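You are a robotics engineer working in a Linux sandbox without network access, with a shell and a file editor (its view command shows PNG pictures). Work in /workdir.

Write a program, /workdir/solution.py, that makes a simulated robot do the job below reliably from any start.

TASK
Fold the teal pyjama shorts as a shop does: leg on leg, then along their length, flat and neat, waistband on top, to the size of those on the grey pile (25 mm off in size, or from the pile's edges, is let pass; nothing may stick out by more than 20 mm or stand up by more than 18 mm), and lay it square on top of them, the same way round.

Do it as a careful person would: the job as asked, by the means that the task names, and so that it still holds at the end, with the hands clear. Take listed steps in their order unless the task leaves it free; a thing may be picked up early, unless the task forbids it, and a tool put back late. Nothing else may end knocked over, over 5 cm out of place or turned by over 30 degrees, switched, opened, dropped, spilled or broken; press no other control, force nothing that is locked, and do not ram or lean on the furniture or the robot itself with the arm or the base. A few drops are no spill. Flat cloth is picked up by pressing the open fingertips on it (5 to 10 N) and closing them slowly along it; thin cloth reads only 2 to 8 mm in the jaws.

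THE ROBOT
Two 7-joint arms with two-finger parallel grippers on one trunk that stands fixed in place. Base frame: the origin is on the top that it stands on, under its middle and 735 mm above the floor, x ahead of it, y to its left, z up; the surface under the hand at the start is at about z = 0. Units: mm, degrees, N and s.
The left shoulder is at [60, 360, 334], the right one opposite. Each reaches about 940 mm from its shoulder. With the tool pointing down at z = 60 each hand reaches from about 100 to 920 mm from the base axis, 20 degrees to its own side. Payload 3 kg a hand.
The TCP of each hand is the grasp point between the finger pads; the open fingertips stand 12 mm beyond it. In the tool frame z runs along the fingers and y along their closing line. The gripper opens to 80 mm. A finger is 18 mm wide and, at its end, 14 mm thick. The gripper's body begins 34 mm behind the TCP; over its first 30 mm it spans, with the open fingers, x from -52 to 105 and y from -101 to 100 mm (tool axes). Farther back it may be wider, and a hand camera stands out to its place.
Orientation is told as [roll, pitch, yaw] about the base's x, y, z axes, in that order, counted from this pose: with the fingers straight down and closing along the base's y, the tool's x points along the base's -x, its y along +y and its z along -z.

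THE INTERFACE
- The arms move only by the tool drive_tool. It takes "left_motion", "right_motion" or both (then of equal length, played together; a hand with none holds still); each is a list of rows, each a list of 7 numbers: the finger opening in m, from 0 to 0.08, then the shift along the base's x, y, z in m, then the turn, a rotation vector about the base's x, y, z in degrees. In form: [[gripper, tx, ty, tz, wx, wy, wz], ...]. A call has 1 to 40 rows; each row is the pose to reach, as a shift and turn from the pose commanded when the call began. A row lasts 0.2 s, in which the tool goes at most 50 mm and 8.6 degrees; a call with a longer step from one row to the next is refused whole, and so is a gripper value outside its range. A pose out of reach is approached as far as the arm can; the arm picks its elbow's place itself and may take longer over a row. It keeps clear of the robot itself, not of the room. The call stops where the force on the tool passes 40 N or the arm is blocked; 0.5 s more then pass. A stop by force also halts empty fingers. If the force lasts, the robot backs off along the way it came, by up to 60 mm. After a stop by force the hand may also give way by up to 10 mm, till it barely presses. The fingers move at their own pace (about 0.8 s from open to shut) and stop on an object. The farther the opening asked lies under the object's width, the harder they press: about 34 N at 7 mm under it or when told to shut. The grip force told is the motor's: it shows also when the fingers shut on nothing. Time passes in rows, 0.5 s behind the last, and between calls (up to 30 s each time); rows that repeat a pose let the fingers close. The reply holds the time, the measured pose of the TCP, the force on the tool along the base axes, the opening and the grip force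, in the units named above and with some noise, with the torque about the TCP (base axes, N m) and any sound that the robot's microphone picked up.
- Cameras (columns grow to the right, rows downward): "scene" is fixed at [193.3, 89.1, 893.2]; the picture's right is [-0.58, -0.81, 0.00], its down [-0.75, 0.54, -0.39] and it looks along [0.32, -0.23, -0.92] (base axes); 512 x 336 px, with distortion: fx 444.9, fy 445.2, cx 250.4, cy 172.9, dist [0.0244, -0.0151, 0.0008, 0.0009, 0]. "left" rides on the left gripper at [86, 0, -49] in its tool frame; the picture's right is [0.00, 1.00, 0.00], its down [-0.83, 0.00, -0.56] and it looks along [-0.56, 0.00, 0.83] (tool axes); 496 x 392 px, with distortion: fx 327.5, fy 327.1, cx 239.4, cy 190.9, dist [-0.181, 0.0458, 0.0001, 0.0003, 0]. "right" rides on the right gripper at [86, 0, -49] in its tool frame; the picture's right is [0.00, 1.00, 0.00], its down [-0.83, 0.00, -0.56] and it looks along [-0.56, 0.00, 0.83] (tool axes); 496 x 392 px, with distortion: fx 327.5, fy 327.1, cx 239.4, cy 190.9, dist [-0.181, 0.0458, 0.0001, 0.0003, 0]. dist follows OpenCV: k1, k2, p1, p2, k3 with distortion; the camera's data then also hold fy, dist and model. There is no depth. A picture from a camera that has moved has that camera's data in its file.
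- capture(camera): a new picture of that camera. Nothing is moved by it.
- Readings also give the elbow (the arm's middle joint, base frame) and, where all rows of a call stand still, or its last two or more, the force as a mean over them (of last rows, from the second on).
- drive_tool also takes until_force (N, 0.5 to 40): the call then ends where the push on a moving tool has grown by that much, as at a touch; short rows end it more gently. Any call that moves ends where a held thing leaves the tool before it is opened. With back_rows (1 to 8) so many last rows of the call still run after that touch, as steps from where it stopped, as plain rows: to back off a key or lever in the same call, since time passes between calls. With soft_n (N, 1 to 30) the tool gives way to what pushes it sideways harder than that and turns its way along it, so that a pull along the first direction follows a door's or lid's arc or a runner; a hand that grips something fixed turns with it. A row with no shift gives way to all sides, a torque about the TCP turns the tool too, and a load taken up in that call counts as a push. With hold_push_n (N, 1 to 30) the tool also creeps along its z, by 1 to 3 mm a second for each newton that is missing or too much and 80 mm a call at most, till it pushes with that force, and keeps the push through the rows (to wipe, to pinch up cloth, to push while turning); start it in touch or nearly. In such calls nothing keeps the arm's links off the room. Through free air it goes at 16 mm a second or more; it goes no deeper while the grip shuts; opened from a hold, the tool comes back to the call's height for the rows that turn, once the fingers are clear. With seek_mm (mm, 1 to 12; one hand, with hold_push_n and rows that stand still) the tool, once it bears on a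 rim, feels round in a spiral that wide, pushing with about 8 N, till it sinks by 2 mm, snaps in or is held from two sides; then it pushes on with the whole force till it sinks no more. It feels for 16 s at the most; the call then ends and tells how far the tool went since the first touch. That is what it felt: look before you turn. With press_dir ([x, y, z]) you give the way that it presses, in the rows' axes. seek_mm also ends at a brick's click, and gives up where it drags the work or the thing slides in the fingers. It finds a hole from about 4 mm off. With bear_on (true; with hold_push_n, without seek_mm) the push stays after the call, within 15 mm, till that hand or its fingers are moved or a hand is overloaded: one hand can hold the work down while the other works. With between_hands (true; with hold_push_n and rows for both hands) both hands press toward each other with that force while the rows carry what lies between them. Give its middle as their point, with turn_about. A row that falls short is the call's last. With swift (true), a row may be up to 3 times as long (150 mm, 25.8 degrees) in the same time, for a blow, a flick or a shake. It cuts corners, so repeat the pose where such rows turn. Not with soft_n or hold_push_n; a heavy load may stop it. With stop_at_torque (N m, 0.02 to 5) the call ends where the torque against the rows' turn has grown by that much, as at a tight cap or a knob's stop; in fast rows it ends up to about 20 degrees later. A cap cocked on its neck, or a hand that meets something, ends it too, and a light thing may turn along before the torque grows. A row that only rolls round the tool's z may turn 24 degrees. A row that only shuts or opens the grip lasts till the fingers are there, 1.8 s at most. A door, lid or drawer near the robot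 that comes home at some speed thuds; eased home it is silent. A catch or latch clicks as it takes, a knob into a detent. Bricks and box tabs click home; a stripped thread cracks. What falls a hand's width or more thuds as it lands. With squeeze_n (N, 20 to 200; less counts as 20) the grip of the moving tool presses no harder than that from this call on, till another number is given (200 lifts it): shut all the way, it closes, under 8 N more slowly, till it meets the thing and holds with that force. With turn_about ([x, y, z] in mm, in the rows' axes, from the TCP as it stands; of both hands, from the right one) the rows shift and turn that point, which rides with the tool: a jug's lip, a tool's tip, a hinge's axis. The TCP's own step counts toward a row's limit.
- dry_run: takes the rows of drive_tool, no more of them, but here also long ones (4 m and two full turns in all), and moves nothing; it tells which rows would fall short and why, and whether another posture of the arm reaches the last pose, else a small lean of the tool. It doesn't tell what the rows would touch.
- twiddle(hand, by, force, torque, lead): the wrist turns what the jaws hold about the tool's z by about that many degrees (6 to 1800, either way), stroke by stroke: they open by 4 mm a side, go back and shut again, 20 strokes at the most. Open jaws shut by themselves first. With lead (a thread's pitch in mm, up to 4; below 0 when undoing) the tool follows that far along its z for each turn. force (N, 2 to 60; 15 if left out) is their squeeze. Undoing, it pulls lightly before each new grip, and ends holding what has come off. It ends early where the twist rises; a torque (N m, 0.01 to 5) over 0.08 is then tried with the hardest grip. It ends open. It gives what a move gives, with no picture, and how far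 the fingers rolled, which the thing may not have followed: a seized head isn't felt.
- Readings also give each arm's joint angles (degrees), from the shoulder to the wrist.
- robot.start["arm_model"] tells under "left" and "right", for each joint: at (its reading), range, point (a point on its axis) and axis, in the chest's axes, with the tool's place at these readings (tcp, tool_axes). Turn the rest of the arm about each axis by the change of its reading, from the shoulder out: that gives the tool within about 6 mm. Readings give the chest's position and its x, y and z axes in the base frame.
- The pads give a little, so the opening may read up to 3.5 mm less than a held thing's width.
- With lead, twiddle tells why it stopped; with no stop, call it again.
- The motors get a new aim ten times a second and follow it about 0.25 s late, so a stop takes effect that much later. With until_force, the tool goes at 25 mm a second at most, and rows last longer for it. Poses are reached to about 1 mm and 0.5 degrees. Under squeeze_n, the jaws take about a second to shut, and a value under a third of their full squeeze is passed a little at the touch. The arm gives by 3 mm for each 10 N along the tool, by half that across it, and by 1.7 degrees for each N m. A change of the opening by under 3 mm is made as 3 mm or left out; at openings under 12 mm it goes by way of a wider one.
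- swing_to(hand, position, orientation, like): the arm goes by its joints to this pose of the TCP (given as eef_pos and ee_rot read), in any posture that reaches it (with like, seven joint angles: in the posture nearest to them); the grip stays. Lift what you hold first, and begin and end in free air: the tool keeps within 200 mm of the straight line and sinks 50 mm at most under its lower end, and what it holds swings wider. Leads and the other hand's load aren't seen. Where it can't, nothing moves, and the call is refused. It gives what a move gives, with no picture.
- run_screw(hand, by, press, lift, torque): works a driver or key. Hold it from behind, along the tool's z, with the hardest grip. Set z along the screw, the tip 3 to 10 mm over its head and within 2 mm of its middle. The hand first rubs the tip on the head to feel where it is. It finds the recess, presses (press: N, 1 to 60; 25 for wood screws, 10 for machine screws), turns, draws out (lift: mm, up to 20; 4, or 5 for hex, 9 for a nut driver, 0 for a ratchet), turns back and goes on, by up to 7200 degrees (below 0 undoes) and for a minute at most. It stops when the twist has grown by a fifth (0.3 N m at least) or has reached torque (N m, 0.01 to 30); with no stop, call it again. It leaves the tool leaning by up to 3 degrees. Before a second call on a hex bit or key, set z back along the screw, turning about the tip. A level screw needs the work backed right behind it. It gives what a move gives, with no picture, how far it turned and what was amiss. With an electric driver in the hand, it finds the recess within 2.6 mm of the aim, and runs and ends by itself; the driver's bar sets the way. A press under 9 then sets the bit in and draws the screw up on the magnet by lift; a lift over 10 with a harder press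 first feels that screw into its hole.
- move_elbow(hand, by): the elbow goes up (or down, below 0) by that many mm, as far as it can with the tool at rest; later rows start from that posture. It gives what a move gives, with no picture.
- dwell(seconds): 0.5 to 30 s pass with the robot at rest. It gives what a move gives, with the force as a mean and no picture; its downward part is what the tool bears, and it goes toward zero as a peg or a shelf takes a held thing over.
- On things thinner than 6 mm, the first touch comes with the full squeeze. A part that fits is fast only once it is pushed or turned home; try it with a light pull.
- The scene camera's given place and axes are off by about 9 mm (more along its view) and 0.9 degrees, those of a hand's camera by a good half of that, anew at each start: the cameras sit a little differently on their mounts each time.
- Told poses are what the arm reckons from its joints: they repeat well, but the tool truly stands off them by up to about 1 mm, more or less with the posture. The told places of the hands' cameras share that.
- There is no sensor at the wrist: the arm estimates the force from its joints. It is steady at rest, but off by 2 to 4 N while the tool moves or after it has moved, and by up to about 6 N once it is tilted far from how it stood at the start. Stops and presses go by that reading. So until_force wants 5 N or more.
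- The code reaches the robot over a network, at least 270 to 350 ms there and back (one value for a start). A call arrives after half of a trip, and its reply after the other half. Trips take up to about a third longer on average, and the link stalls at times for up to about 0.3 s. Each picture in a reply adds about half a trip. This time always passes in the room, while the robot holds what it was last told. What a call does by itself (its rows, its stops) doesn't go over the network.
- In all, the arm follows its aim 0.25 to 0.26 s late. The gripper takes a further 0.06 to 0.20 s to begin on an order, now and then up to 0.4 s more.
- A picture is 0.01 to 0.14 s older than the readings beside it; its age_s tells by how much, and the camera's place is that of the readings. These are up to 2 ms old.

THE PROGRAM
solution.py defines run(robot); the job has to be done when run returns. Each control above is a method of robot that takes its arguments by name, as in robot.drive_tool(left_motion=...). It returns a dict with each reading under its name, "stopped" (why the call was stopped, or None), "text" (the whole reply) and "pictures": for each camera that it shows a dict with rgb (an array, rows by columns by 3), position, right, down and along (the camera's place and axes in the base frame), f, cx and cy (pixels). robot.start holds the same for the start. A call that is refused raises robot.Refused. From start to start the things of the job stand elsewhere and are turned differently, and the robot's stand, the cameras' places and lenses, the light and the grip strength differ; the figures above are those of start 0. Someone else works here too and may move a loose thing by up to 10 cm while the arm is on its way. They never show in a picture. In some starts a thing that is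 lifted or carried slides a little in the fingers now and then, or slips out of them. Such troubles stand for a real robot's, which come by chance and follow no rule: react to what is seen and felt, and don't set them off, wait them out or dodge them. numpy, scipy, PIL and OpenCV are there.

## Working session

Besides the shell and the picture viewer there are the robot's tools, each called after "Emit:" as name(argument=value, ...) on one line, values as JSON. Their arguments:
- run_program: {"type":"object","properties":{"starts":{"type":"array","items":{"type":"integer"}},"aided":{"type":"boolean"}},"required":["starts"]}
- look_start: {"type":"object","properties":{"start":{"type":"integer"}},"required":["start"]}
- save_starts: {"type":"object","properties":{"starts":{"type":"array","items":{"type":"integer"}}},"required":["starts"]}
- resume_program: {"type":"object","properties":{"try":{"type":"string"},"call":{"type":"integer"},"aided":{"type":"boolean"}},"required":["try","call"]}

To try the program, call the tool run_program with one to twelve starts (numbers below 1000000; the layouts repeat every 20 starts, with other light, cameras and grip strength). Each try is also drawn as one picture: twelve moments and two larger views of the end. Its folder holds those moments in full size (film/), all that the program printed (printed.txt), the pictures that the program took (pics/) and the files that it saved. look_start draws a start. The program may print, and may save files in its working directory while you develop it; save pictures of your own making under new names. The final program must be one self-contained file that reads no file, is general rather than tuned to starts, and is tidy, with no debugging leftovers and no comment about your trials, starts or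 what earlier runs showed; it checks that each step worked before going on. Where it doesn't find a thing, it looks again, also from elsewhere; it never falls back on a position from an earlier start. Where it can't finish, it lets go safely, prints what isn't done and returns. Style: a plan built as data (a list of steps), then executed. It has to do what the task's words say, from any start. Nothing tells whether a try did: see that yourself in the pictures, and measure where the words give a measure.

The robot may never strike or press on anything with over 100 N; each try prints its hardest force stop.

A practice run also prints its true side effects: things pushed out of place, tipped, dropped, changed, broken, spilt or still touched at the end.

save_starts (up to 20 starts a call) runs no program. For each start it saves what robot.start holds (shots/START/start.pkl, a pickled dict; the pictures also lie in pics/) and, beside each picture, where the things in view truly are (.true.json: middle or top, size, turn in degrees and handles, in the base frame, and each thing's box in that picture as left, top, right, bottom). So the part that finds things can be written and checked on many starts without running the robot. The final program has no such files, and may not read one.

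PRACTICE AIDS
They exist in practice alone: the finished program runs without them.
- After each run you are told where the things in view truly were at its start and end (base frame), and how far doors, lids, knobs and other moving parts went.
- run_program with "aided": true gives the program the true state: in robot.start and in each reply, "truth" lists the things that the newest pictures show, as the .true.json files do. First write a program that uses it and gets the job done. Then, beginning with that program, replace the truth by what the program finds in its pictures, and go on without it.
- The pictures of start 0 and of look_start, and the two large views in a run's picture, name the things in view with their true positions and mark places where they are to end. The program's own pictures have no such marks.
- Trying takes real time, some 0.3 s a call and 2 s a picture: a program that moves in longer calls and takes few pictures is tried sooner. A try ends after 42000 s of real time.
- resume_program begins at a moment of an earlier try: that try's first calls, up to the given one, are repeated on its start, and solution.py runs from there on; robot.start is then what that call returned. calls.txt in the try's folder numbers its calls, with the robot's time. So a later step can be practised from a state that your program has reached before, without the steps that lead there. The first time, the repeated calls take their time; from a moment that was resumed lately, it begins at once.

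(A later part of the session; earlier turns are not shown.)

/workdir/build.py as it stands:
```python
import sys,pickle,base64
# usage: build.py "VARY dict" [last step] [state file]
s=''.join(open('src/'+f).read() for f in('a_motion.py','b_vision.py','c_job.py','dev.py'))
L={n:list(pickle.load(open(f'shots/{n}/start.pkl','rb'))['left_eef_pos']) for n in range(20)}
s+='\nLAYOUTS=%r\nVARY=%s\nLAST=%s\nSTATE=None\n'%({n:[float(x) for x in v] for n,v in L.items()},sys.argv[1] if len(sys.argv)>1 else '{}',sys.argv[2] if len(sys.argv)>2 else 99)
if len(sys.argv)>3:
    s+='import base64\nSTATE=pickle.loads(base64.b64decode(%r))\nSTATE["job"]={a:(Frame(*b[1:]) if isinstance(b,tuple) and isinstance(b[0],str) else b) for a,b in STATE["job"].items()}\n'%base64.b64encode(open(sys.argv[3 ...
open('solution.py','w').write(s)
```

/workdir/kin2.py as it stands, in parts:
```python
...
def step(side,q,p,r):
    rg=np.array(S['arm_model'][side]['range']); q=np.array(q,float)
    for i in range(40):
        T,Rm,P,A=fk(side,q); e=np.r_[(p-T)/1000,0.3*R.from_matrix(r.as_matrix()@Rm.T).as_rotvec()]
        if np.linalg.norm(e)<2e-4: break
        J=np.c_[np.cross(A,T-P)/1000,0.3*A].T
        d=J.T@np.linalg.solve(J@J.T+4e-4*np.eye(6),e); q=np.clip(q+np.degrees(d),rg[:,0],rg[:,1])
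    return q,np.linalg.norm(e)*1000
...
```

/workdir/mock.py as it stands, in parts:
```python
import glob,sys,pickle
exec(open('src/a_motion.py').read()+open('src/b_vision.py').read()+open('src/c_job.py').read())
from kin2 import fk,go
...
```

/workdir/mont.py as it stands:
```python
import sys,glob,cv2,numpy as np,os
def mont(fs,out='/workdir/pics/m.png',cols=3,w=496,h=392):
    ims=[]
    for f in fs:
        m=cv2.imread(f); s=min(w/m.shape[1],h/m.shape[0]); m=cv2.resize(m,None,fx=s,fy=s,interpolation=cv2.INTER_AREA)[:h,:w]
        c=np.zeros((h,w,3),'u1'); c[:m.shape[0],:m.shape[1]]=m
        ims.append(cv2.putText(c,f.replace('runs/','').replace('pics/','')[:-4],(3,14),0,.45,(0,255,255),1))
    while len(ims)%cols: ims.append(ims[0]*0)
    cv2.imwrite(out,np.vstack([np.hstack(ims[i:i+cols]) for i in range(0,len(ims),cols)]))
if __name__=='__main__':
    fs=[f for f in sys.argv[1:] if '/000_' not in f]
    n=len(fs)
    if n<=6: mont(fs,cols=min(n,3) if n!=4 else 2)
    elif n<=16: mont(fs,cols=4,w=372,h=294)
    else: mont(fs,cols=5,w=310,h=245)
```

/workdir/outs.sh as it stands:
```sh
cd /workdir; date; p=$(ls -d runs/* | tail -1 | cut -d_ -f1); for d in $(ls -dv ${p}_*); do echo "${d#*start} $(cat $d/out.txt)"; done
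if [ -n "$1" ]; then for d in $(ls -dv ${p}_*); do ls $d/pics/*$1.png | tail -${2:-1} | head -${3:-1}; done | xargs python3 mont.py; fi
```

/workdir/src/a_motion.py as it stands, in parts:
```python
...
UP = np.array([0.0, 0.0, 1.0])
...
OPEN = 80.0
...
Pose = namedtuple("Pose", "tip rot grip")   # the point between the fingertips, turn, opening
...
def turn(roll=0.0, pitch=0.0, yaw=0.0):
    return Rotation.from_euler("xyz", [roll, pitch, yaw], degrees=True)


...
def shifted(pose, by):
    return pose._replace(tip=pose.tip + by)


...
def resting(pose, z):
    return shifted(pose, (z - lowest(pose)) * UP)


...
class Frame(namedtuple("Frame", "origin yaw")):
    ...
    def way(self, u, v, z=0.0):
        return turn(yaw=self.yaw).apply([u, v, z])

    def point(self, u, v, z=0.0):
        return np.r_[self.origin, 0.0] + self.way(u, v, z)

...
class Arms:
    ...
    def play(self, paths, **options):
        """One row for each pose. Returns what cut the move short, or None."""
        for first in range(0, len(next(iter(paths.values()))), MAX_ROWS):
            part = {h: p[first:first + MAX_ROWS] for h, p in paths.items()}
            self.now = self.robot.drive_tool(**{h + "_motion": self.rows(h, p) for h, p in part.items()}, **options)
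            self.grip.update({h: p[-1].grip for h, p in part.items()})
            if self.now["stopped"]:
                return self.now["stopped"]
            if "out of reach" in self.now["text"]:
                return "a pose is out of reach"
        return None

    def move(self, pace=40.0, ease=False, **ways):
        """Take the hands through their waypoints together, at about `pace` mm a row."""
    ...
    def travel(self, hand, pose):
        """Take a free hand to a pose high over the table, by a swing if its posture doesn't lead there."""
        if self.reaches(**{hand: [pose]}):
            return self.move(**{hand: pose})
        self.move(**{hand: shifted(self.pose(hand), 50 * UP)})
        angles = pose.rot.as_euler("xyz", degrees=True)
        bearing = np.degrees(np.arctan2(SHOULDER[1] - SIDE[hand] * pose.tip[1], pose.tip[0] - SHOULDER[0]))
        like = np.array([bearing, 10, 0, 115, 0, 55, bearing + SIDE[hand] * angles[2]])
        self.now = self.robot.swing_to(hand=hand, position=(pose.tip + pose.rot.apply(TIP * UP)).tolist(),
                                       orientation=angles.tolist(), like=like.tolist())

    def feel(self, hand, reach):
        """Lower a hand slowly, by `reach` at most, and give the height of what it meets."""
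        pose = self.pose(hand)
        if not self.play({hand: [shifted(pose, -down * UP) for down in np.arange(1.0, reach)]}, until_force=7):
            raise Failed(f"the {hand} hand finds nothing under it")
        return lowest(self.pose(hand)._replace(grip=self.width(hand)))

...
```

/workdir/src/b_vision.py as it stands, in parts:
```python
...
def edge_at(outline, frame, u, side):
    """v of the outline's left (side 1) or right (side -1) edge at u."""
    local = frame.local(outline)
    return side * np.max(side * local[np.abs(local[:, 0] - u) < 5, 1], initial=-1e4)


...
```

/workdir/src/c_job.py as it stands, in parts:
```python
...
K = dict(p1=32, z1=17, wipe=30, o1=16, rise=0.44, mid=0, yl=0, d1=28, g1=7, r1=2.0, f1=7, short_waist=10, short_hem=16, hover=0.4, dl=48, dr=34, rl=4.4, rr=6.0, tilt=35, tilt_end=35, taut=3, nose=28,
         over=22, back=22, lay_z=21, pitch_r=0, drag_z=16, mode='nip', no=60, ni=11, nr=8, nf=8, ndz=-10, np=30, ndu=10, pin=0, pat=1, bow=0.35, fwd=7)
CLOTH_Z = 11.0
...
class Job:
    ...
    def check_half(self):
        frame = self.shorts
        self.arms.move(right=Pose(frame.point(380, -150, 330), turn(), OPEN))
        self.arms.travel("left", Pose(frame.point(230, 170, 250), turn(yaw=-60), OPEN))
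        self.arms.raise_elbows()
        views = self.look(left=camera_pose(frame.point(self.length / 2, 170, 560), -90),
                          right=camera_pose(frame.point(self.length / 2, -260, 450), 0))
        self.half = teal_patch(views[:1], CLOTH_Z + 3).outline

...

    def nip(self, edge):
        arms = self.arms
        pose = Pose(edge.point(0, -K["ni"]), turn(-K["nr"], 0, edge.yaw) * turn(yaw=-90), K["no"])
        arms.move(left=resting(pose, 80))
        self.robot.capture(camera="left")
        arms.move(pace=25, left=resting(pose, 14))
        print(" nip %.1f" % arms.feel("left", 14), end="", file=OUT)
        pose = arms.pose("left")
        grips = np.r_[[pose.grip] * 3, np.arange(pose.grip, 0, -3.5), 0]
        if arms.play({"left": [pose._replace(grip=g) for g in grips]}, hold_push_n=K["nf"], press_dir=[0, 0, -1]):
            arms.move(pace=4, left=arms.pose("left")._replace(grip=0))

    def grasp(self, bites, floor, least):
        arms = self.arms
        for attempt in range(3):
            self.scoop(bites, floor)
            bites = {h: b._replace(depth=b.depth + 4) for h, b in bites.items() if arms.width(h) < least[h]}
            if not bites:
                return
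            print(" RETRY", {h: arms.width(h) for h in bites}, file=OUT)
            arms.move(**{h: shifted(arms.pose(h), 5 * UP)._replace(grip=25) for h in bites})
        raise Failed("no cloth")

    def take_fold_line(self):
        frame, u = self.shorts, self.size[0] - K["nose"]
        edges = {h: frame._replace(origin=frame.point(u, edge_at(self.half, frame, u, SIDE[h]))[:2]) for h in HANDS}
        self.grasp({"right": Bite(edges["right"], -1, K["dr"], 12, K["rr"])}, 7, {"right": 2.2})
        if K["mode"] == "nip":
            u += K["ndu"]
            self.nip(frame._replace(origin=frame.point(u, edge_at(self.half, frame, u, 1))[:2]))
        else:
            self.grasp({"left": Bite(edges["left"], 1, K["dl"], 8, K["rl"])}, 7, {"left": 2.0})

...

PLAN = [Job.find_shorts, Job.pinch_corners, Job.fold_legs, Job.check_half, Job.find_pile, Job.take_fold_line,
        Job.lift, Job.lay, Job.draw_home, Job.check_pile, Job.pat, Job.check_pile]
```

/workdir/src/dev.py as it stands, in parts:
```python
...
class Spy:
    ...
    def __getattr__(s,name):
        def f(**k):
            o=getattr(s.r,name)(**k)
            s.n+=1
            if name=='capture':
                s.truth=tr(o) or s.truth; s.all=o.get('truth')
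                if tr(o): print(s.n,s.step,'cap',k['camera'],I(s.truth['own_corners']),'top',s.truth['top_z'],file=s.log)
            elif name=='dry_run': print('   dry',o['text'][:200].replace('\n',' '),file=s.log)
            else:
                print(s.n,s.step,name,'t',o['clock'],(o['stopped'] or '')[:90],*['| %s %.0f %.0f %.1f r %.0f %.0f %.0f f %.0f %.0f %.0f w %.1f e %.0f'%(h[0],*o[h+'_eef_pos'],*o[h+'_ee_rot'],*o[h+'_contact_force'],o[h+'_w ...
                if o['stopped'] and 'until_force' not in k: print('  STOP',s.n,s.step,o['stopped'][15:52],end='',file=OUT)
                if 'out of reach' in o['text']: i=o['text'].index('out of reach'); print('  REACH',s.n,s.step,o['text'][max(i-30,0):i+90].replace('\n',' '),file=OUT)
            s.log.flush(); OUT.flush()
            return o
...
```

Emit:
run_program(starts=[0,10,16,3,8,1], aided=true)

```text
start 0: the program ran to its end; ended at 148 s after 76 calls; force stops 1, the hardest at 40 N; side effects: none; picture: runs/026_start0/film.png
truly, at the start (base frame, mm): teal pyjama shorts middle [464.0, -69.0, 10.0], its own corners (two of the hem, then the upper outer ends) [[696.0, -391.0, 13.0], [708.0, 244.0, 13.0], [227.0, 135.0, 14.0], [219.0, -258.0, 18.0]], the middle of its top edge [222.0, -64.0, 9.0], 100% lying open; pressing board middle [462.0, -69.0, 4.0], turned 89.0 degrees; folded grey shorts middle [507.0, 490.0, 24.0], turned 97.0 degrees; folded grey shorts middle [514.0, 488.0, 8.0], turned 95.0 degrees
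truly, at the end (base frame, mm): teal pyjama shorts middle [498.0, 390.0, 42.0], its own corners (two of the hem, then the upper outer ends) [[429.0, 594.0, 34.0], [479.0, 281.0, 1.0], [331.0, 358.0, 35.0], [384.0, 491.0, 56.0]], the middle of its top edge [402.0, 305.0, 66.0], 36% lying open; pressing board middle [462.0, -69.0, 4.0], turned 89.0 degrees

start 10: the program ran to its end; ended at 140 s after 79 calls; force stops 0; side effects: none; picture: runs/026_start10/film.png
truly, at the start (base frame, mm): teal pyjama shorts middle [469.0, -49.0, 10.0], its own corners (two of the hem, then the upper outer ends) [[707.0, -367.0, 13.0], [708.0, 268.0, 13.0], [228.0, 150.0, 14.0], [228.0, -243.0, 18.0]], the middle of its top edge [227.0, -48.0, 9.0], 100% lying open; pressing board middle [467.0, -49.0, 4.0], turned 90.0 degrees; folded grey shorts middle [504.0, 504.0, 24.0], turned 101.0 degrees
truly, at the end (base frame, mm): teal pyjama shorts middle [483.0, 387.0, 32.0], its own corners (two of the hem, then the upper outer ends) [[438.0, 611.0, 34.0], [483.0, 210.0, 8.0], [331.0, 268.0, 10.0], [376.0, 520.0, 71.0]], the middle of its top edge [366.0, 344.0, 42.0], 47% lying open; pressing board middle [467.0, -49.0, 4.0], turned 90.0 degrees

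start 16: the program ran to its end; ended at 149 s after 69 calls; force stops 1, the hardest at 40 N; side effects: none; picture: runs/026_start16/film.png
truly, at the start (base frame, mm): teal pyjama shorts middle [453.0, -169.0, 10.0], its own corners (two of the hem, then the upper outer ends) [[705.0, -476.0, 13.0], [677.0, 158.0, 13.0], [203.0, 18.0, 14.0], [221.0, -375.0, 18.0]], the middle of its top edge [212.0, -180.0, 9.0], 100% lying open; pressing board middle [451.0, -169.0, 4.0], turned 93.0 degrees; folded grey shorts middle [456.0, 402.0, 24.0], turned 86.0 degrees; folded grey shorts middle [464.0, 397.0, 8.0], turned 83.0 degrees
truly, at the end (base frame, mm): teal pyjama shorts middle [442.0, 318.0, 46.0], its own corners (two of the hem, then the upper outer ends) [[390.0, 522.0, 38.0], [406.0, 220.0, 6.0], [301.0, 368.0, 33.0], [336.0, 418.0, 51.0]], the middle of its top edge [327.0, 229.0, 63.0], 34% lying open; pressing board middle [451.0, -169.0, 4.0], turned 93.0 degrees

start 3: the program ran to its end; ended at 54 s after 32 calls; force stops 0; side effects: none; picture: runs/026_start3/film.png
truly, at the start (base frame, mm): teal pyjama shorts middle [416.0, -34.0, 10.0], its own corners (two of the hem, then the upper outer ends) [[656.0, -350.0, 13.0], [652.0, 284.0, 13.0], [173.0, 163.0, 14.0], [176.0, -231.0, 18.0]], the middle of its top edge [174.0, -36.0, 9.0], 100% lying open; pressing board middle [414.0, -34.0, 4.0], turned 90.0 degrees; folded grey shorts middle [467.0, 507.0, 24.0], turned 98.0 degrees; folded grey shorts middle [473.0, 504.0, 8.0], turned 96.0 degrees
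truly, at the end (base frame, mm): teal pyjama shorts middle [413.0, 115.0, 12.0], its own corners (two of the hem, then the upper outer ends) [[642.0, 296.0, 25.0], [652.0, 285.0, 9.0], [173.0, 164.0, 11.0], [173.0, 166.0, 31.0]], the middle of its top edge [174.0, -25.0, 23.0], 52% lying open; pressing board middle [414.0, -34.0, 4.0], turned 90.0 degrees; folded grey shorts middle [473.0, 504.0, 8.0], turned 96.0 degrees; folded grey shorts middle [467.0, 507.0, 24.0], turned 98.0 degrees

start 8: the program ran to its end; ended at 141 s after 67 calls; force stops 1, the hardest at 40 N; side effects: none; picture: runs/026_start8/film.png
truly, at the start (base frame, mm): teal pyjama shorts middle [431.0, -106.0, 10.0], its own corners (two of the hem, then the upper outer ends) [[663.0, -428.0, 13.0], [676.0, 206.0, 13.0], [194.0, 97.0, 14.0], [187.0, -296.0, 18.0]], the middle of its top edge [190.0, -102.0, 9.0], 100% lying open; folded grey shorts middle [518.0, 451.0, 24.0], turned 89.0 degrees; pressing board middle [430.0, -106.0, 4.0], turned 89.0 degrees; folded grey shorts middle [526.0, 450.0, 8.0], turned 86.0 degrees
truly, at the end (base frame, mm): teal pyjama shorts middle [505.0, 354.0, 42.0], its own corners (two of the hem, then the upper outer ends) [[463.0, 547.0, 39.0], [465.0, 260.0, 1.0], [342.0, 363.0, 18.0], [383.0, 437.0, 43.0]], the middle of its top edge [395.0, 255.0, 39.0], 35% lying open; pressing board middle [430.0, -106.0, 4.0], turned 89.0 degrees

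start 1: the program ran to its end; ended at 159 s after 67 calls; force stops 0; side effects: none; picture: runs/026_start1/film.png
truly, at the start (base frame, mm): teal pyjama shorts middle [448.0, -98.0, 10.0], its own corners (two of the hem, then the upper outer ends) [[686.0, -416.0, 13.0], [686.0, 219.0, 13.0], [207.0, 101.0, 14.0], [207.0, -293.0, 18.0]], the middle of its top edge [206.0, -98.0, 9.0], 100% lying open; pressing board middle [446.0, -98.0, 4.0], turned 90.0 degrees; folded grey shorts middle [482.0, 442.0, 24.0], turned 85.0 degrees; folded grey shorts middle [489.0, 436.0, 8.0], turned 82.0 degrees
truly, at the end (base frame, mm): teal pyjama shorts middle [460.0, 365.0, 45.0], its own corners (two of the hem, then the upper outer ends) [[457.0, 551.0, 33.0], [448.0, 265.0, 2.0], [305.0, 406.0, 16.0], [362.0, 468.0, 70.0]], the middle of its top edge [340.0, 287.0, 75.0], 36% lying open; pressing board middle [446.0, -98.0, 4.0], turned 90.0 degrees
```

```bash
cd /workdir && bash outs.sh | cut -c1-330; for s in 0 10 16 1; do ls runs/026_start$s/pics/*left.png | tail -5 | head -4; done | xargs python3 mont.py
```

```text
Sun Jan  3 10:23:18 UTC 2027
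0 K {}
 fl 7.7,6.7  STOP 17 pinch_corners 10 (right hand): the held thing left   pinch_corners 18 w [8.4, 2.0] 25 half 35 [-30, 10] hem -8,6 waist 2,1 low 478,319 -0,199 top 39.0 fold 11,18
 fl 7.0 nip 11.3  take_fold_line 51 w [3.6, 3.6]   lift 54 w [3.4, 3.6]   lay 67 w [3.2, 3.6] (56, -22)
  pile 76 box -49,-114 271,282 hemU,hemL,wL,wU 71,272 86,-44 -53,49 15,175 neck 12,-12 top 83.0 z 31.7
1 K {'no': 60, 'ni': 6, 'nr': 4}
 fl 7.6,7.6  pinch_corners 18 w [8.6, 3.8] 25 half 33 [-30, -20] hem -9,10 waist 3,-3 low 478,319 -2,200 top 38.0 fold 11,19
 fl 7.8 nip 10.8  take_fold_line 49 w [8.0, 4.1]   lift 52 w [7.1, 4.0]   lay 58 w [7.3, 4.0] (0, -22)
  pile 67 box -33,-96 276,287 hemU,hemL,wL,wU 101,265 125,-20 -33,104 16,172 neck 15,-11 top 81.0 z 31.7
3 K {'mode': 'pin', 'rl': 3.2, 'dl': 48}
 fl 7.2,7.2  pinch_corners 17 w [7.8, 2.3] 25  REACH 26 fold_legs 43.1, 254.8, 631.9] left hand out of reach, approached as far as the arm can: row 28 (row 28: the arm would meet the oth
  REACH 32 check_half 25.8, 385.1, 653.0] left hand out of reach, approached as far as the arm can: row 2 (row 2: the arm would meet the robot
 EXC check_half 32 Failed('a pose is out of reach') [610, 423, 140, 134]
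8 K {'mode': 'pin', 'rl': 3.2, 'dl': 38}
 fl 6.8,7.5  pinch_corners 18 w [8.8, 4.2] 25 half 33 [-30, -20] hem -9,-5 waist 3,-7 low 479,319 -1,201 top 42.0 fold 10,21
 fl 7.7 fl 7.3  take_fold_line 48 w [4.5, 4.1]   lift 51 w [3.8, 3.8]   lay 58 w [3.8, 3.8] (8, -22)
  pile 67 box -26,-103 289,277 hemU,hemL,wL,wU 85,258 89,-29 -34,73 6,147 neck 19,-34 top 79.0 z 30.8
10 K {'no': 76, 'ni': 8}
 fl 7.4,7.0  STOP 17 pinch_corners 10 (right hand): the held thing left   pinch_corners 18 w [4.3, 1.8] 25 half 35 [-30, 10] hem -5,-0 waist 2,2 low 479,318 -1,199 top 36.0 fold 9,18
 fl 7.1 nip 11.5  take_fold_line 51 w [4.0, 9.4]   lift 54 w [4.0, 9.4]   lay 70 w [3.6, 9.4] (80, -22)
  pile 79 box -80,-161 280,294 hemU,hemL,wL,wU 92,278 67,-125 -73,-41 15,199 neck -26,28 top 72.0 z 31.8
16 K {'no': 50, 'ni': 13, 'nr': 12}
 fl 7.0,6.3  pinch_corners 18 w [8.0, 3.2] 25  REACH 31 check_half 73.0, 354.0, 640.1] left hand out of reach, approached as far as the arm can: row 1 right_eef_pos: [599.7, -312.7, 342.2
 half 34 [-30, -10] hem -10,0 waist 4,-1 low 478,318 -1,199 top 40.0 fold 10,18
 fl 7.2 nip 10.9  take_fold_line 50 w [3.4, 6.9]   REACH 54 lift 59.1, 403.9, 657.9] left hand out of reach, approached as far as the arm can: row 1 right_eef_pos: [458.9, -106.8, 329.0
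  lift 54 w [3.4, 6.6]   lay 60 w [3.4, 6.6] (0, -22)
  pile 69 box -12,-64 280,276 hemU,hemL,wL,wU 61,273 105,-26 -13,111 17,164 neck 25,-25 top 81.0 z 31.6
```

View /workdir/pics/m.png

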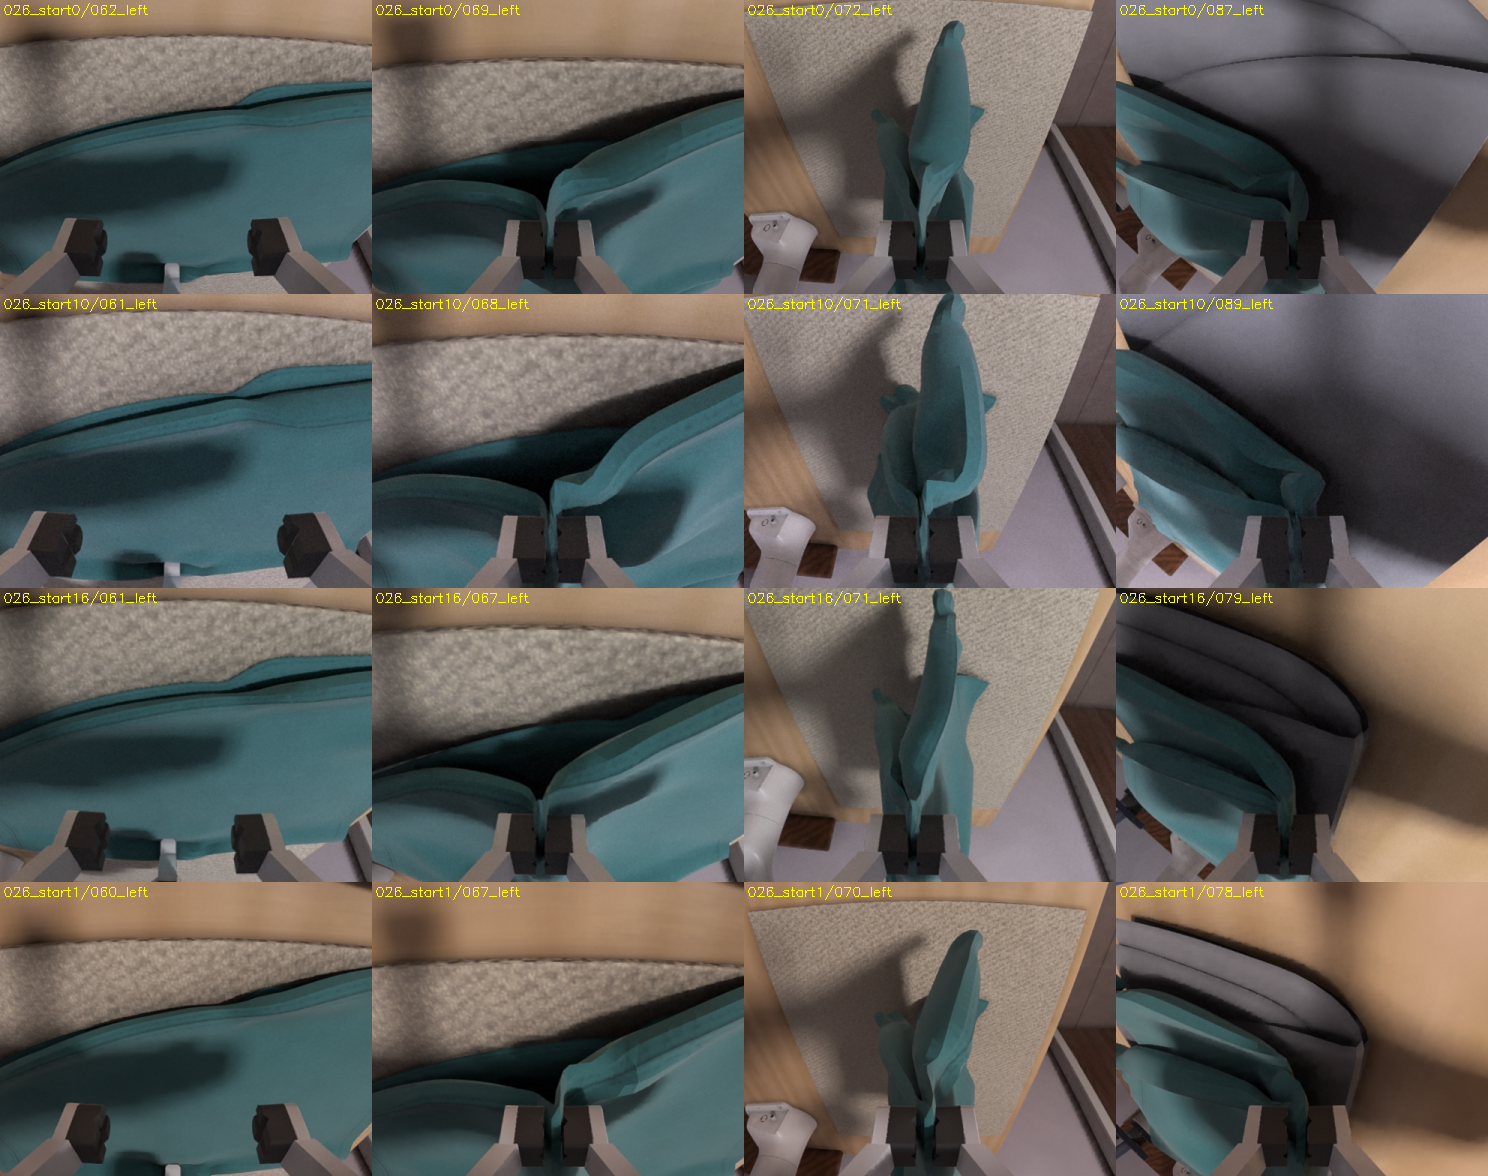

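```bash
cd /workdir && grep -E 'fold_legs|check_half|dry' runs/026_start3/log.txt | sed 's/drive_tool//; s/no clear posture.*//' | cut -c1-175 | tail -15; grep -E 'check_half|lift ' runs/026_start16/log.txt | cut -c1-170; grep -h 'STOP\|stopped in' runs/026_start{0,16,8}/log.txt | grep -v 'grown\|push' | cut -c1-200 | head
```

```text
   dry left hand would fall short: row 1 (row 1: the arm would meet the robot's body; short by 22.0 mm and 2.0 degrees; another posture of the arm reaches the last pose)
   dry every row is in reach
   dry left hand would fall short: row 1, 2 (row 1: joint 4, 6 at its end (1 is at the shoulder); short by 48.0 mm and 4.0 degrees; another posture of the arm reaches the last
   dry left hand would fall short: row 1, 2 (row 1: joint 4, 6 at its end (1 is at the shoulder); short by 48.0 mm and 4.0 degrees; another posture of the arm reaches the last
   dry left hand would fall short: row 2 (row 2: the arm would meet the other arm; short by 22.0 mm and 0.0 degrees; another posture of the arm reaches the last pose) right ha
   dry left hand would fall short: row 1 (row 1: the arm would meet the other arm; short by 21.0 mm and 2.0 degrees; another posture of the arm reaches the last pose)
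   dry left hand would fall short: row 1 (row 1: the arm would meet the other arm; short by 12.0 mm and 1.0 degrees; another posture of the arm reaches the last pose)
25 fold_legs  t 35.4  | l 202 -206 52.3 r 8 0 0 f 1 1 -1 w 7.8 e 133 | r 611 -316 73.0 r 5 -0 0 f -2 -0 -1 w 2.3 e -327
26 fold_legs  t 42.1  | l 200 131 42.3 r -20 0 0 f 3 -1 0 w 7.8 e 255 | r 608 238 35.2 r 12 -32 -6 f -2 0 4 w 2.3 e -104
27 fold_legs  t 44.1  | l 200 131 36.4 r -20 0 1 f -0 0 2 w 14.8 e 248 | r 609 238 34.0 r 12 -32 -6 f -1 -1 3 w 16.4 e -103
28 fold_legs  t 45.9  | l 198 160 33.0 r -20 -0 0 f 2 -1 0 w 14.8 e 254 | r 607 267 33.4 r 11 -31 -6 f 0 -1 2 w 16.4 e -99
29 fold_legs  t 47.4  | l 200 161 83.4 r -20 0 1 f 2 1 -0 w 14.8 e 314 | r 607 269 83.2 r 12 -31 -6 f 0 -2 3 w 16.4 e -103
30 check_half  t 51.1  | l 200 161 83.3 r -20 0 1 f 2 1 -1 w 14.8 e 314 | r 557 -183 342.6 r 1 -0 0 f -2 0 -1 w 80.0 e -340
   dry left hand would fall short: row 1 (row 1: joint 5, 6 at its end (1 is at the shoulder); short by 137.0 mm and 32.0 degrees; another posture of the arm reaches the last 
32 check_half  t 53.5  | l 200 161 109.5 r -20 0 1 f -0 0 -0 w 14.8 e 385 | r 557 -184 342.3 r 0 -0 0 f -2 1 -1 w 80.0 e -340
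28 check_half drive_tool t 57.2  | l 230 20 86.4 r 30 -1 -178 f 0 0 -1 w 16.3 e 473 | r 600 -313 342.4 r 0 -0 0 f -1 2 -0 w 79.5 e -356
30 check_half drive_tool t 61.7  | l 436 -0 262.5 r 0 0 -60 f -1 0 0 w 80.0 e 432 | r 600 -313 342.3 r -0 -0 0 f -1 2 -1 w 79.5 e -356
31 check_half move_elbow t 63.5  | l 436 -0 262.4 r 0 0 -60 f 0 0 0 w 80.0 e 354 | r 600 -313 342.2 r -0 -0 0 f -0 2 -1 w 79.5 e -356
32 check_half drive_tool t 65.5  | l 446 -58 479.9 r 0 24 -90 f 1 1 1 w 80.0 e 266 | r 522 -429 370.2 r -0 24 -0 f 2 2 0 w 79.5 e -371
33 check_half cap left 667,159,19 677,159,9 203,19,12 207,18,40 top 40.0
34 check_half cap right 667,159,19 677,159,9 203,19,12 207,18,40 top 40.0
51 lift drive_tool t 111.1  | l 449 107 68.4 r -0 -12 -87 f 1 0 -1 w 3.4 e 358 | r 459 -122 81.4 r 8 0 3 f 0 1 -1 w 6.7 e -281
52 lift cap left 628,178,14 676,156,15 207,14,16 225,20,45 top 94.0
53 lift drive_tool t 115.8  | l 448 127 321.6 r -0 -12 -88 f 0 -0 -2 w 3.4 e 483 | r 459 -107 328.8 r 35 0 2 f -0 2 -2 w 6.6 e -376
54 lift move_elbow t 117.6  | l 448 127 322.1 r -0 -12 -88 f 1 0 -1 w 3.4 e 404 | r 459 -107 329.0 r 35 0 2 f -1 2 -2 w 6.6 e -376
55 lift cap left 473,154,106 566,-14,9 409,-36,47 385,18,88 top 340.0
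15 pinch_corners drive_tool t 27.0 stopped in row 5 (left hand): the force on the tool changed by as much as was asked; the c | l 244 -252 23.2 r 6 0 -1 f 1 2 -0 w 35.0 e 102 | r 652 -377 24.6 r 5 0 -
16 pinch_corners drive_tool t 29.0 stopped in row 6 (right hand): the force on the tool passed its limit at 40 N (the reading | l 244 -252 23.2 r 6 0 -1 f 1 2 -1 w 35.0 e 102 | r 651 -377 21.3 r 5 0 -
17 pinch_corners drive_tool t 31.9 stopped in row 10 (right hand): the held thing left the tool; the commanded pose is now th | l 245 -238 22.7 r 9 0 -1 f 1 -1 0 w 8.4 e 105 | r 652 -362 21.3 r 5 -0 -
41 find_pile drive_tool t 74.0 stopped in row 14 (left hand): the force on the tool changed by as much as was asked; the  | l 515 476 43.9 r -0 0 -0 f -0 0 2 w 30.0 e 344 | r 516 -328 370.9 r -0 24 -0
45 take_fold_line drive_tool t 82.9 stopped in row 7 (right hand): the force on the tool changed by as much as was asked; the  | l 515 474 162.7 r 0 -0 0 f -1 0 -1 w 30.0 e 370 | r 471 -41 23.8 r 8 -0
50 take_fold_line drive_tool t 96.2 stopped in row 7 (left hand): the force on the tool changed by as much as was asked; the c | l 488 210 24.5 r 0 -8 -91 f -1 0 3 w 60.0 e 276 | r 472 -22 23.5 r 15 0
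16 pinch_corners drive_tool t 28.4 stopped in row 8 (left hand): the force on the tool changed by as much as was asked; the c | l 246 -368 22.6 r -7 -0 -178 f -0 0 2 w 35.0 e 75 | r 661 -465 24.4 r 5 
17 pinch_corners drive_tool t 30.8 stopped in row 8 (right hand): the force on the tool changed by as much as was asked; the  | l 246 -367 22.6 r -7 -0 -178 f -0 0 2 w 35.0 e 75 | r 661 -465 21.0 r 5 
40 find_pile drive_tool t 81.8 stopped in row 15 (left hand): the force on the tool changed by as much as was asked; the  | l 459 400 43.7 r 0 0 0 f -0 1 5 w 30.1 e 442 | r 522 -429 370.7 r -0 24 -0 f
44 take_fold_line drive_tool t 90.0 stopped in row 5 (right hand): the force on the tool passed its limit at 40 N (the reading | l 459 400 163.1 r 0 -0 0 f 0 1 0 w 30.1 e 323 | r 459 -142 23.9 r 8 0 2
```

```bash
cd /workdir && python3 - <<'E'
p='src/a_motion.py'; s=open(p).read()
s=s.replace("        self.move(**{hand: shifted(self.pose(hand), 50 * UP)})\n        angles","        angles")
open(p,'w').write(s)
p='src/c_job.py'; s=open(p).read()
s=s.replace("mode='nip', no=60, ni=11, nr=8","mode='nip', po=50, pc=8, pi=12, no=72, ni=16, nr=0")
i=s.index("    def nip(");j=s.index("    def grasp(")
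s=s[:i]+'''    def nip(self, place, wide, narrow):
        arms = self.arms
        pose = Pose(place.point(0, 0), turn(-K["nr"], 0, place.yaw) * turn(yaw=-90), wide)
        arms.move(left=resting(pose, 80))
        if not narrow:
            self.robot.capture(camera="left")
        arms.move(pace=25, left=resting(pose, 14))
        print(" nip %.1f" % arms.feel("left", 14), end="", file=OUT)
        pose = arms.pose("left")
        grips = np.r_[[wide] * 3, np.arange(wide, narrow, -3.5), narrow]
        if arms.play({"left": [pose._replace(grip=g) for g in grips]}, hold_push_n=K["nf"], press_dir=[0, 0, -1]):
            arms.move(pace=4, left=arms.pose("left")._replace(grip=narrow))

    def raise_ridge(self):
        arms, frame, u = self.arms, self.shorts, 258
        self.ridge = frame._replace(origin=frame.point(u, edge_at(self.spread, frame, u, 1))[:2])
        arms.move(left=Pose(frame.point(u, 220, 260), turn(yaw=frame.yaw - 90), OPEN),
                  right=Pose(frame.point(self.length - 80, -280, 330), turn(yaw=60), OPEN))
        self.nip(frame._replace(origin=self.ridge.point(0, -K["pi"])[:2]), K["po"], K["pc"])
        pose = arms.pose("left")
        arms.move(pace=5, left=[shifted(pose, 6 * UP), shifted(pose, 10 * UP)._replace(grip=K["pc"] + 14)])
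        arms.move(pace=25, left=shifted(arms.pose("left"), 70 * UP))
        self.robot.capture(camera="left")

'''+s[j:]
s=s.replace('''            u += K["ndu"]
            self.nip(frame._replace(origin=frame.point(u, edge_at(self.half, frame, u, 1))[:2]))
''','''            self.nip(frame._replace(origin=self.ridge.point(0, -K["ni"])[:2]), K["no"], 0)
''')
s=s.replace('''        self.arms.travel("left", Pose(frame.point(230''','''        pose = self.arms.pose("left")
        self.arms.play({"left": [shifted(pose, frame.way(10, -25, 25) * k) for k in (1, 2, 3)]})
        self.arms.travel("left", Pose(frame.point(230''')
s=s.replace("PLAN = [Job.find_shorts, ","PLAN = [Job.find_shorts, Job.raise_ridge, ")
open(p,'w').write(s)
p='src/dev.py'; s=open(p).read()
s=s.replace("if 'out of reach' in o['text']:","if 'out of reach' in o['text'] and name!='move_elbow':").replace("o['text'][max(i-30,0):i+90]","o['text'][i-11:i]+o['text'][i+48:i+110]")
s=s.replace("if o['stopped'] and 'until_force' not in k:","if o['stopped'] and 'until_force' not in k and not('held thing' in o['stopped'] and s.step[:4] in('pinc','take')):")
open(p,'w').write(s)
E
python3 build.py "{0:dict(),10:dict(po=64),16:dict(po=76,no=78),1:dict(po=60,pi=22,ni=22)}" 10
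```

```text
(no output)
```

Emit:
run_program(starts=[0,10,16,1], aided=true)

```text
start 0: the program ran to its end; ended at 160 s after 84 calls; force stops 1, the hardest at 40 N; side effects: none; picture: runs/027_start0/film.png
truly, at the start (base frame, mm): teal pyjama shorts middle [464.0, -69.0, 10.0], its own corners (two of the hem, then the upper outer ends) [[696.0, -391.0, 13.0], [708.0, 244.0, 13.0], [227.0, 135.0, 14.0], [219.0, -258.0, 18.0]], the middle of its top edge [222.0, -64.0, 9.0], 100% lying open; pressing board middle [462.0, -69.0, 4.0], turned 89.0 degrees; folded grey shorts middle [507.0, 490.0, 24.0], turned 97.0 degrees; folded grey shorts middle [514.0, 488.0, 8.0], turned 95.0 degrees
truly, at the end (base frame, mm): teal pyjama shorts middle [537.0, 451.0, 42.0], its own corners (two of the hem, then the upper outer ends) [[444.0, 601.0, 34.0], [411.0, 586.0, 39.0], [383.0, 467.0, 35.0], [397.0, 502.0, 61.0]], the middle of its top edge [415.0, 312.0, 50.0], 31% lying open; pressing board middle [462.0, -69.0, 4.0], turned 89.0 degrees

start 10: the program ran to its end; ended at 171 s after 89 calls; force stops 0; side effects: none; picture: runs/027_start10/film.png
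truly, at the start (base frame, mm): teal pyjama shorts middle [469.0, -49.0, 10.0], its own corners (two of the hem, then the upper outer ends) [[707.0, -367.0, 13.0], [708.0, 268.0, 13.0], [228.0, 150.0, 14.0], [228.0, -243.0, 18.0]], the middle of its top edge [227.0, -48.0, 9.0], 100% lying open; pressing board middle [467.0, -49.0, 4.0], turned 90.0 degrees; folded grey shorts middle [504.0, 504.0, 24.0], turned 101.0 degrees
truly, at the end (base frame, mm): teal pyjama shorts middle [532.0, 457.0, 43.0], its own corners (two of the hem, then the upper outer ends) [[442.0, 531.0, 37.0], [417.0, 581.0, 34.0], [389.0, 473.0, 35.0], [398.0, 445.0, 80.0]], the middle of its top edge [444.0, 302.0, 8.0], 28% lying open; pressing board middle [467.0, -49.0, 4.0], turned 90.0 degrees

start 16: the program ran to its end; ended at 67 s after 38 calls; force stops 0; side effects: pyjama shorts is still touched; picture: runs/027_start16/film.png
truly, at the start (base frame, mm): teal pyjama shorts middle [453.0, -169.0, 10.0], its own corners (two of the hem, then the upper outer ends) [[705.0, -476.0, 13.0], [677.0, 158.0, 13.0], [203.0, 18.0, 14.0], [221.0, -375.0, 18.0]], the middle of its top edge [212.0, -180.0, 9.0], 100% lying open; pressing board middle [451.0, -169.0, 4.0], turned 93.0 degrees; folded grey shorts middle [456.0, 402.0, 24.0], turned 86.0 degrees; folded grey shorts middle [464.0, 397.0, 8.0], turned 83.0 degrees
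truly, at the end (base frame, mm): teal pyjama shorts middle [444.0, -19.0, 15.0], its own corners (two of the hem, then the upper outer ends) [[664.0, 135.0, 44.0], [648.0, 166.0, 11.0], [209.0, 21.0, 11.0], [212.0, 6.0, 49.0]], the middle of its top edge [212.0, -165.0, 23.0], 48% lying open; pressing board middle [451.0, -169.0, 4.0], turned 93.0 degrees; folded grey shorts middle [464.0, 397.0, 8.0], turned 83.0 degrees; folded grey shorts middle [456.0, 402.0, 24.0], turned 86.0 degrees

start 1: the program ran to its end; ended at 166 s after 78 calls; force stops 0; side effects: none; picture: runs/027_start1/film.png
truly, at the start (base frame, mm): teal pyjama shorts middle [448.0, -98.0, 10.0], its own corners (two of the hem, then the upper outer ends) [[686.0, -416.0, 13.0], [686.0, 219.0, 13.0], [207.0, 101.0, 14.0], [207.0, -293.0, 18.0]], the middle of its top edge [206.0, -98.0, 9.0], 100% lying open; pressing board middle [446.0, -98.0, 4.0], turned 90.0 degrees; folded grey shorts middle [482.0, 442.0, 24.0], turned 85.0 degrees; folded grey shorts middle [489.0, 436.0, 8.0], turned 82.0 degrees
truly, at the end (base frame, mm): teal pyjama shorts middle [500.0, 407.0, 44.0], its own corners (two of the hem, then the upper outer ends) [[474.0, 513.0, 33.0], [413.0, 558.0, 45.0], [350.0, 473.0, 36.0], [367.0, 479.0, 74.0]], the middle of its top edge [332.0, 307.0, 52.0], 29% lying open; pressing board middle [446.0, -98.0, 4.0], turned 90.0 degrees
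```

```bash
cd /workdir && bash outs.sh | cut -c1-330; for s in 0 10 16 1; do ls runs/027_start$s/pics/*left.png | tail -9 | sed -n '1p;5p;6p;9p'; done | xargs python3 mont.py
```

```text
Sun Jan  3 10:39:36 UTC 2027
0 K {}
 nip 10.2 fl 7.5,6.4  pinch_corners 25 w [8.4, 2.0] 25 half 43 [-30, 10] hem 7,8 waist 1,-1 low 465,321 3,200 top 41.0 fold 11,18
 fl 7.0 nip 12.4  take_fold_line 59 w [4.8, 3.6]   lift 62 w [4.8, 3.6]   lay 75 w [4.8, 3.6] (56, -22)
  pile 84 box 11,-16 289,281 hemU,hemL,wL,wU 87,278 52,267 11,152 29,185 neck 26,-6 top 81.0 z 32.1
1 K {'po': 60, 'pi': 22, 'ni': 22}
 nip 10.2  STOP 14 raise_ridge 19 (left hand): the held thing left t fl 7.6,7.6  pinch_corners 27 w [8.6, 2.9] 25 half 43 [-30, -20] hem 17,-39 waist 0,-15 low 462,321 4,201 top 48.0 fold 12,20
 fl 7.8 nip 12.9  take_fold_line 59 w [4.0, 4.0]   lift 63 w [3.8, 3.8]   lay 69 w [3.8, 3.7] (0, -22)
  pile 78 box 0,-5 293,272 hemU,hemL,wL,wU 123,229 58,267 4,175 21,183 neck 5,9 top 75.0 z 31.5
10 K {'po': 64}
 nip 10.1 fl 7.7,6.9  pinch_corners 26 w [8.6, 2.2] 25 half 44 [-30, 10] hem 30,-33 waist 6,-13 low 452,325 3,200 top 51.0 fold 13,18
 fl 7.4 nip 11.1  take_fold_line 60 w [4.0, 4.3]   lift 63 w [3.6, 4.7]   lay 80 w [3.6, 4.3] (88, -22)
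  pile 89 box 9,-22 279,265 hemU,hemL,wL,wU 82,199 66,252 19,151 23,122 neck 44,-27 top 80.0 z 31.6
16 K {'po': 76, 'no': 78}
 nip 9.9  STOP 14 raise_ridge 24 (left hand): the held thing left t fl 7.3,6.7  pinch_corners 30 w [8.2, 2.2] 35  REACH 38 fold_legs 
left hand row 2 (row 2: joint 6 at its end (1 is at the shoulder); short
 EXC fold_legs 38 Failed('a pose is out of reach') [622, 416, 134]
```

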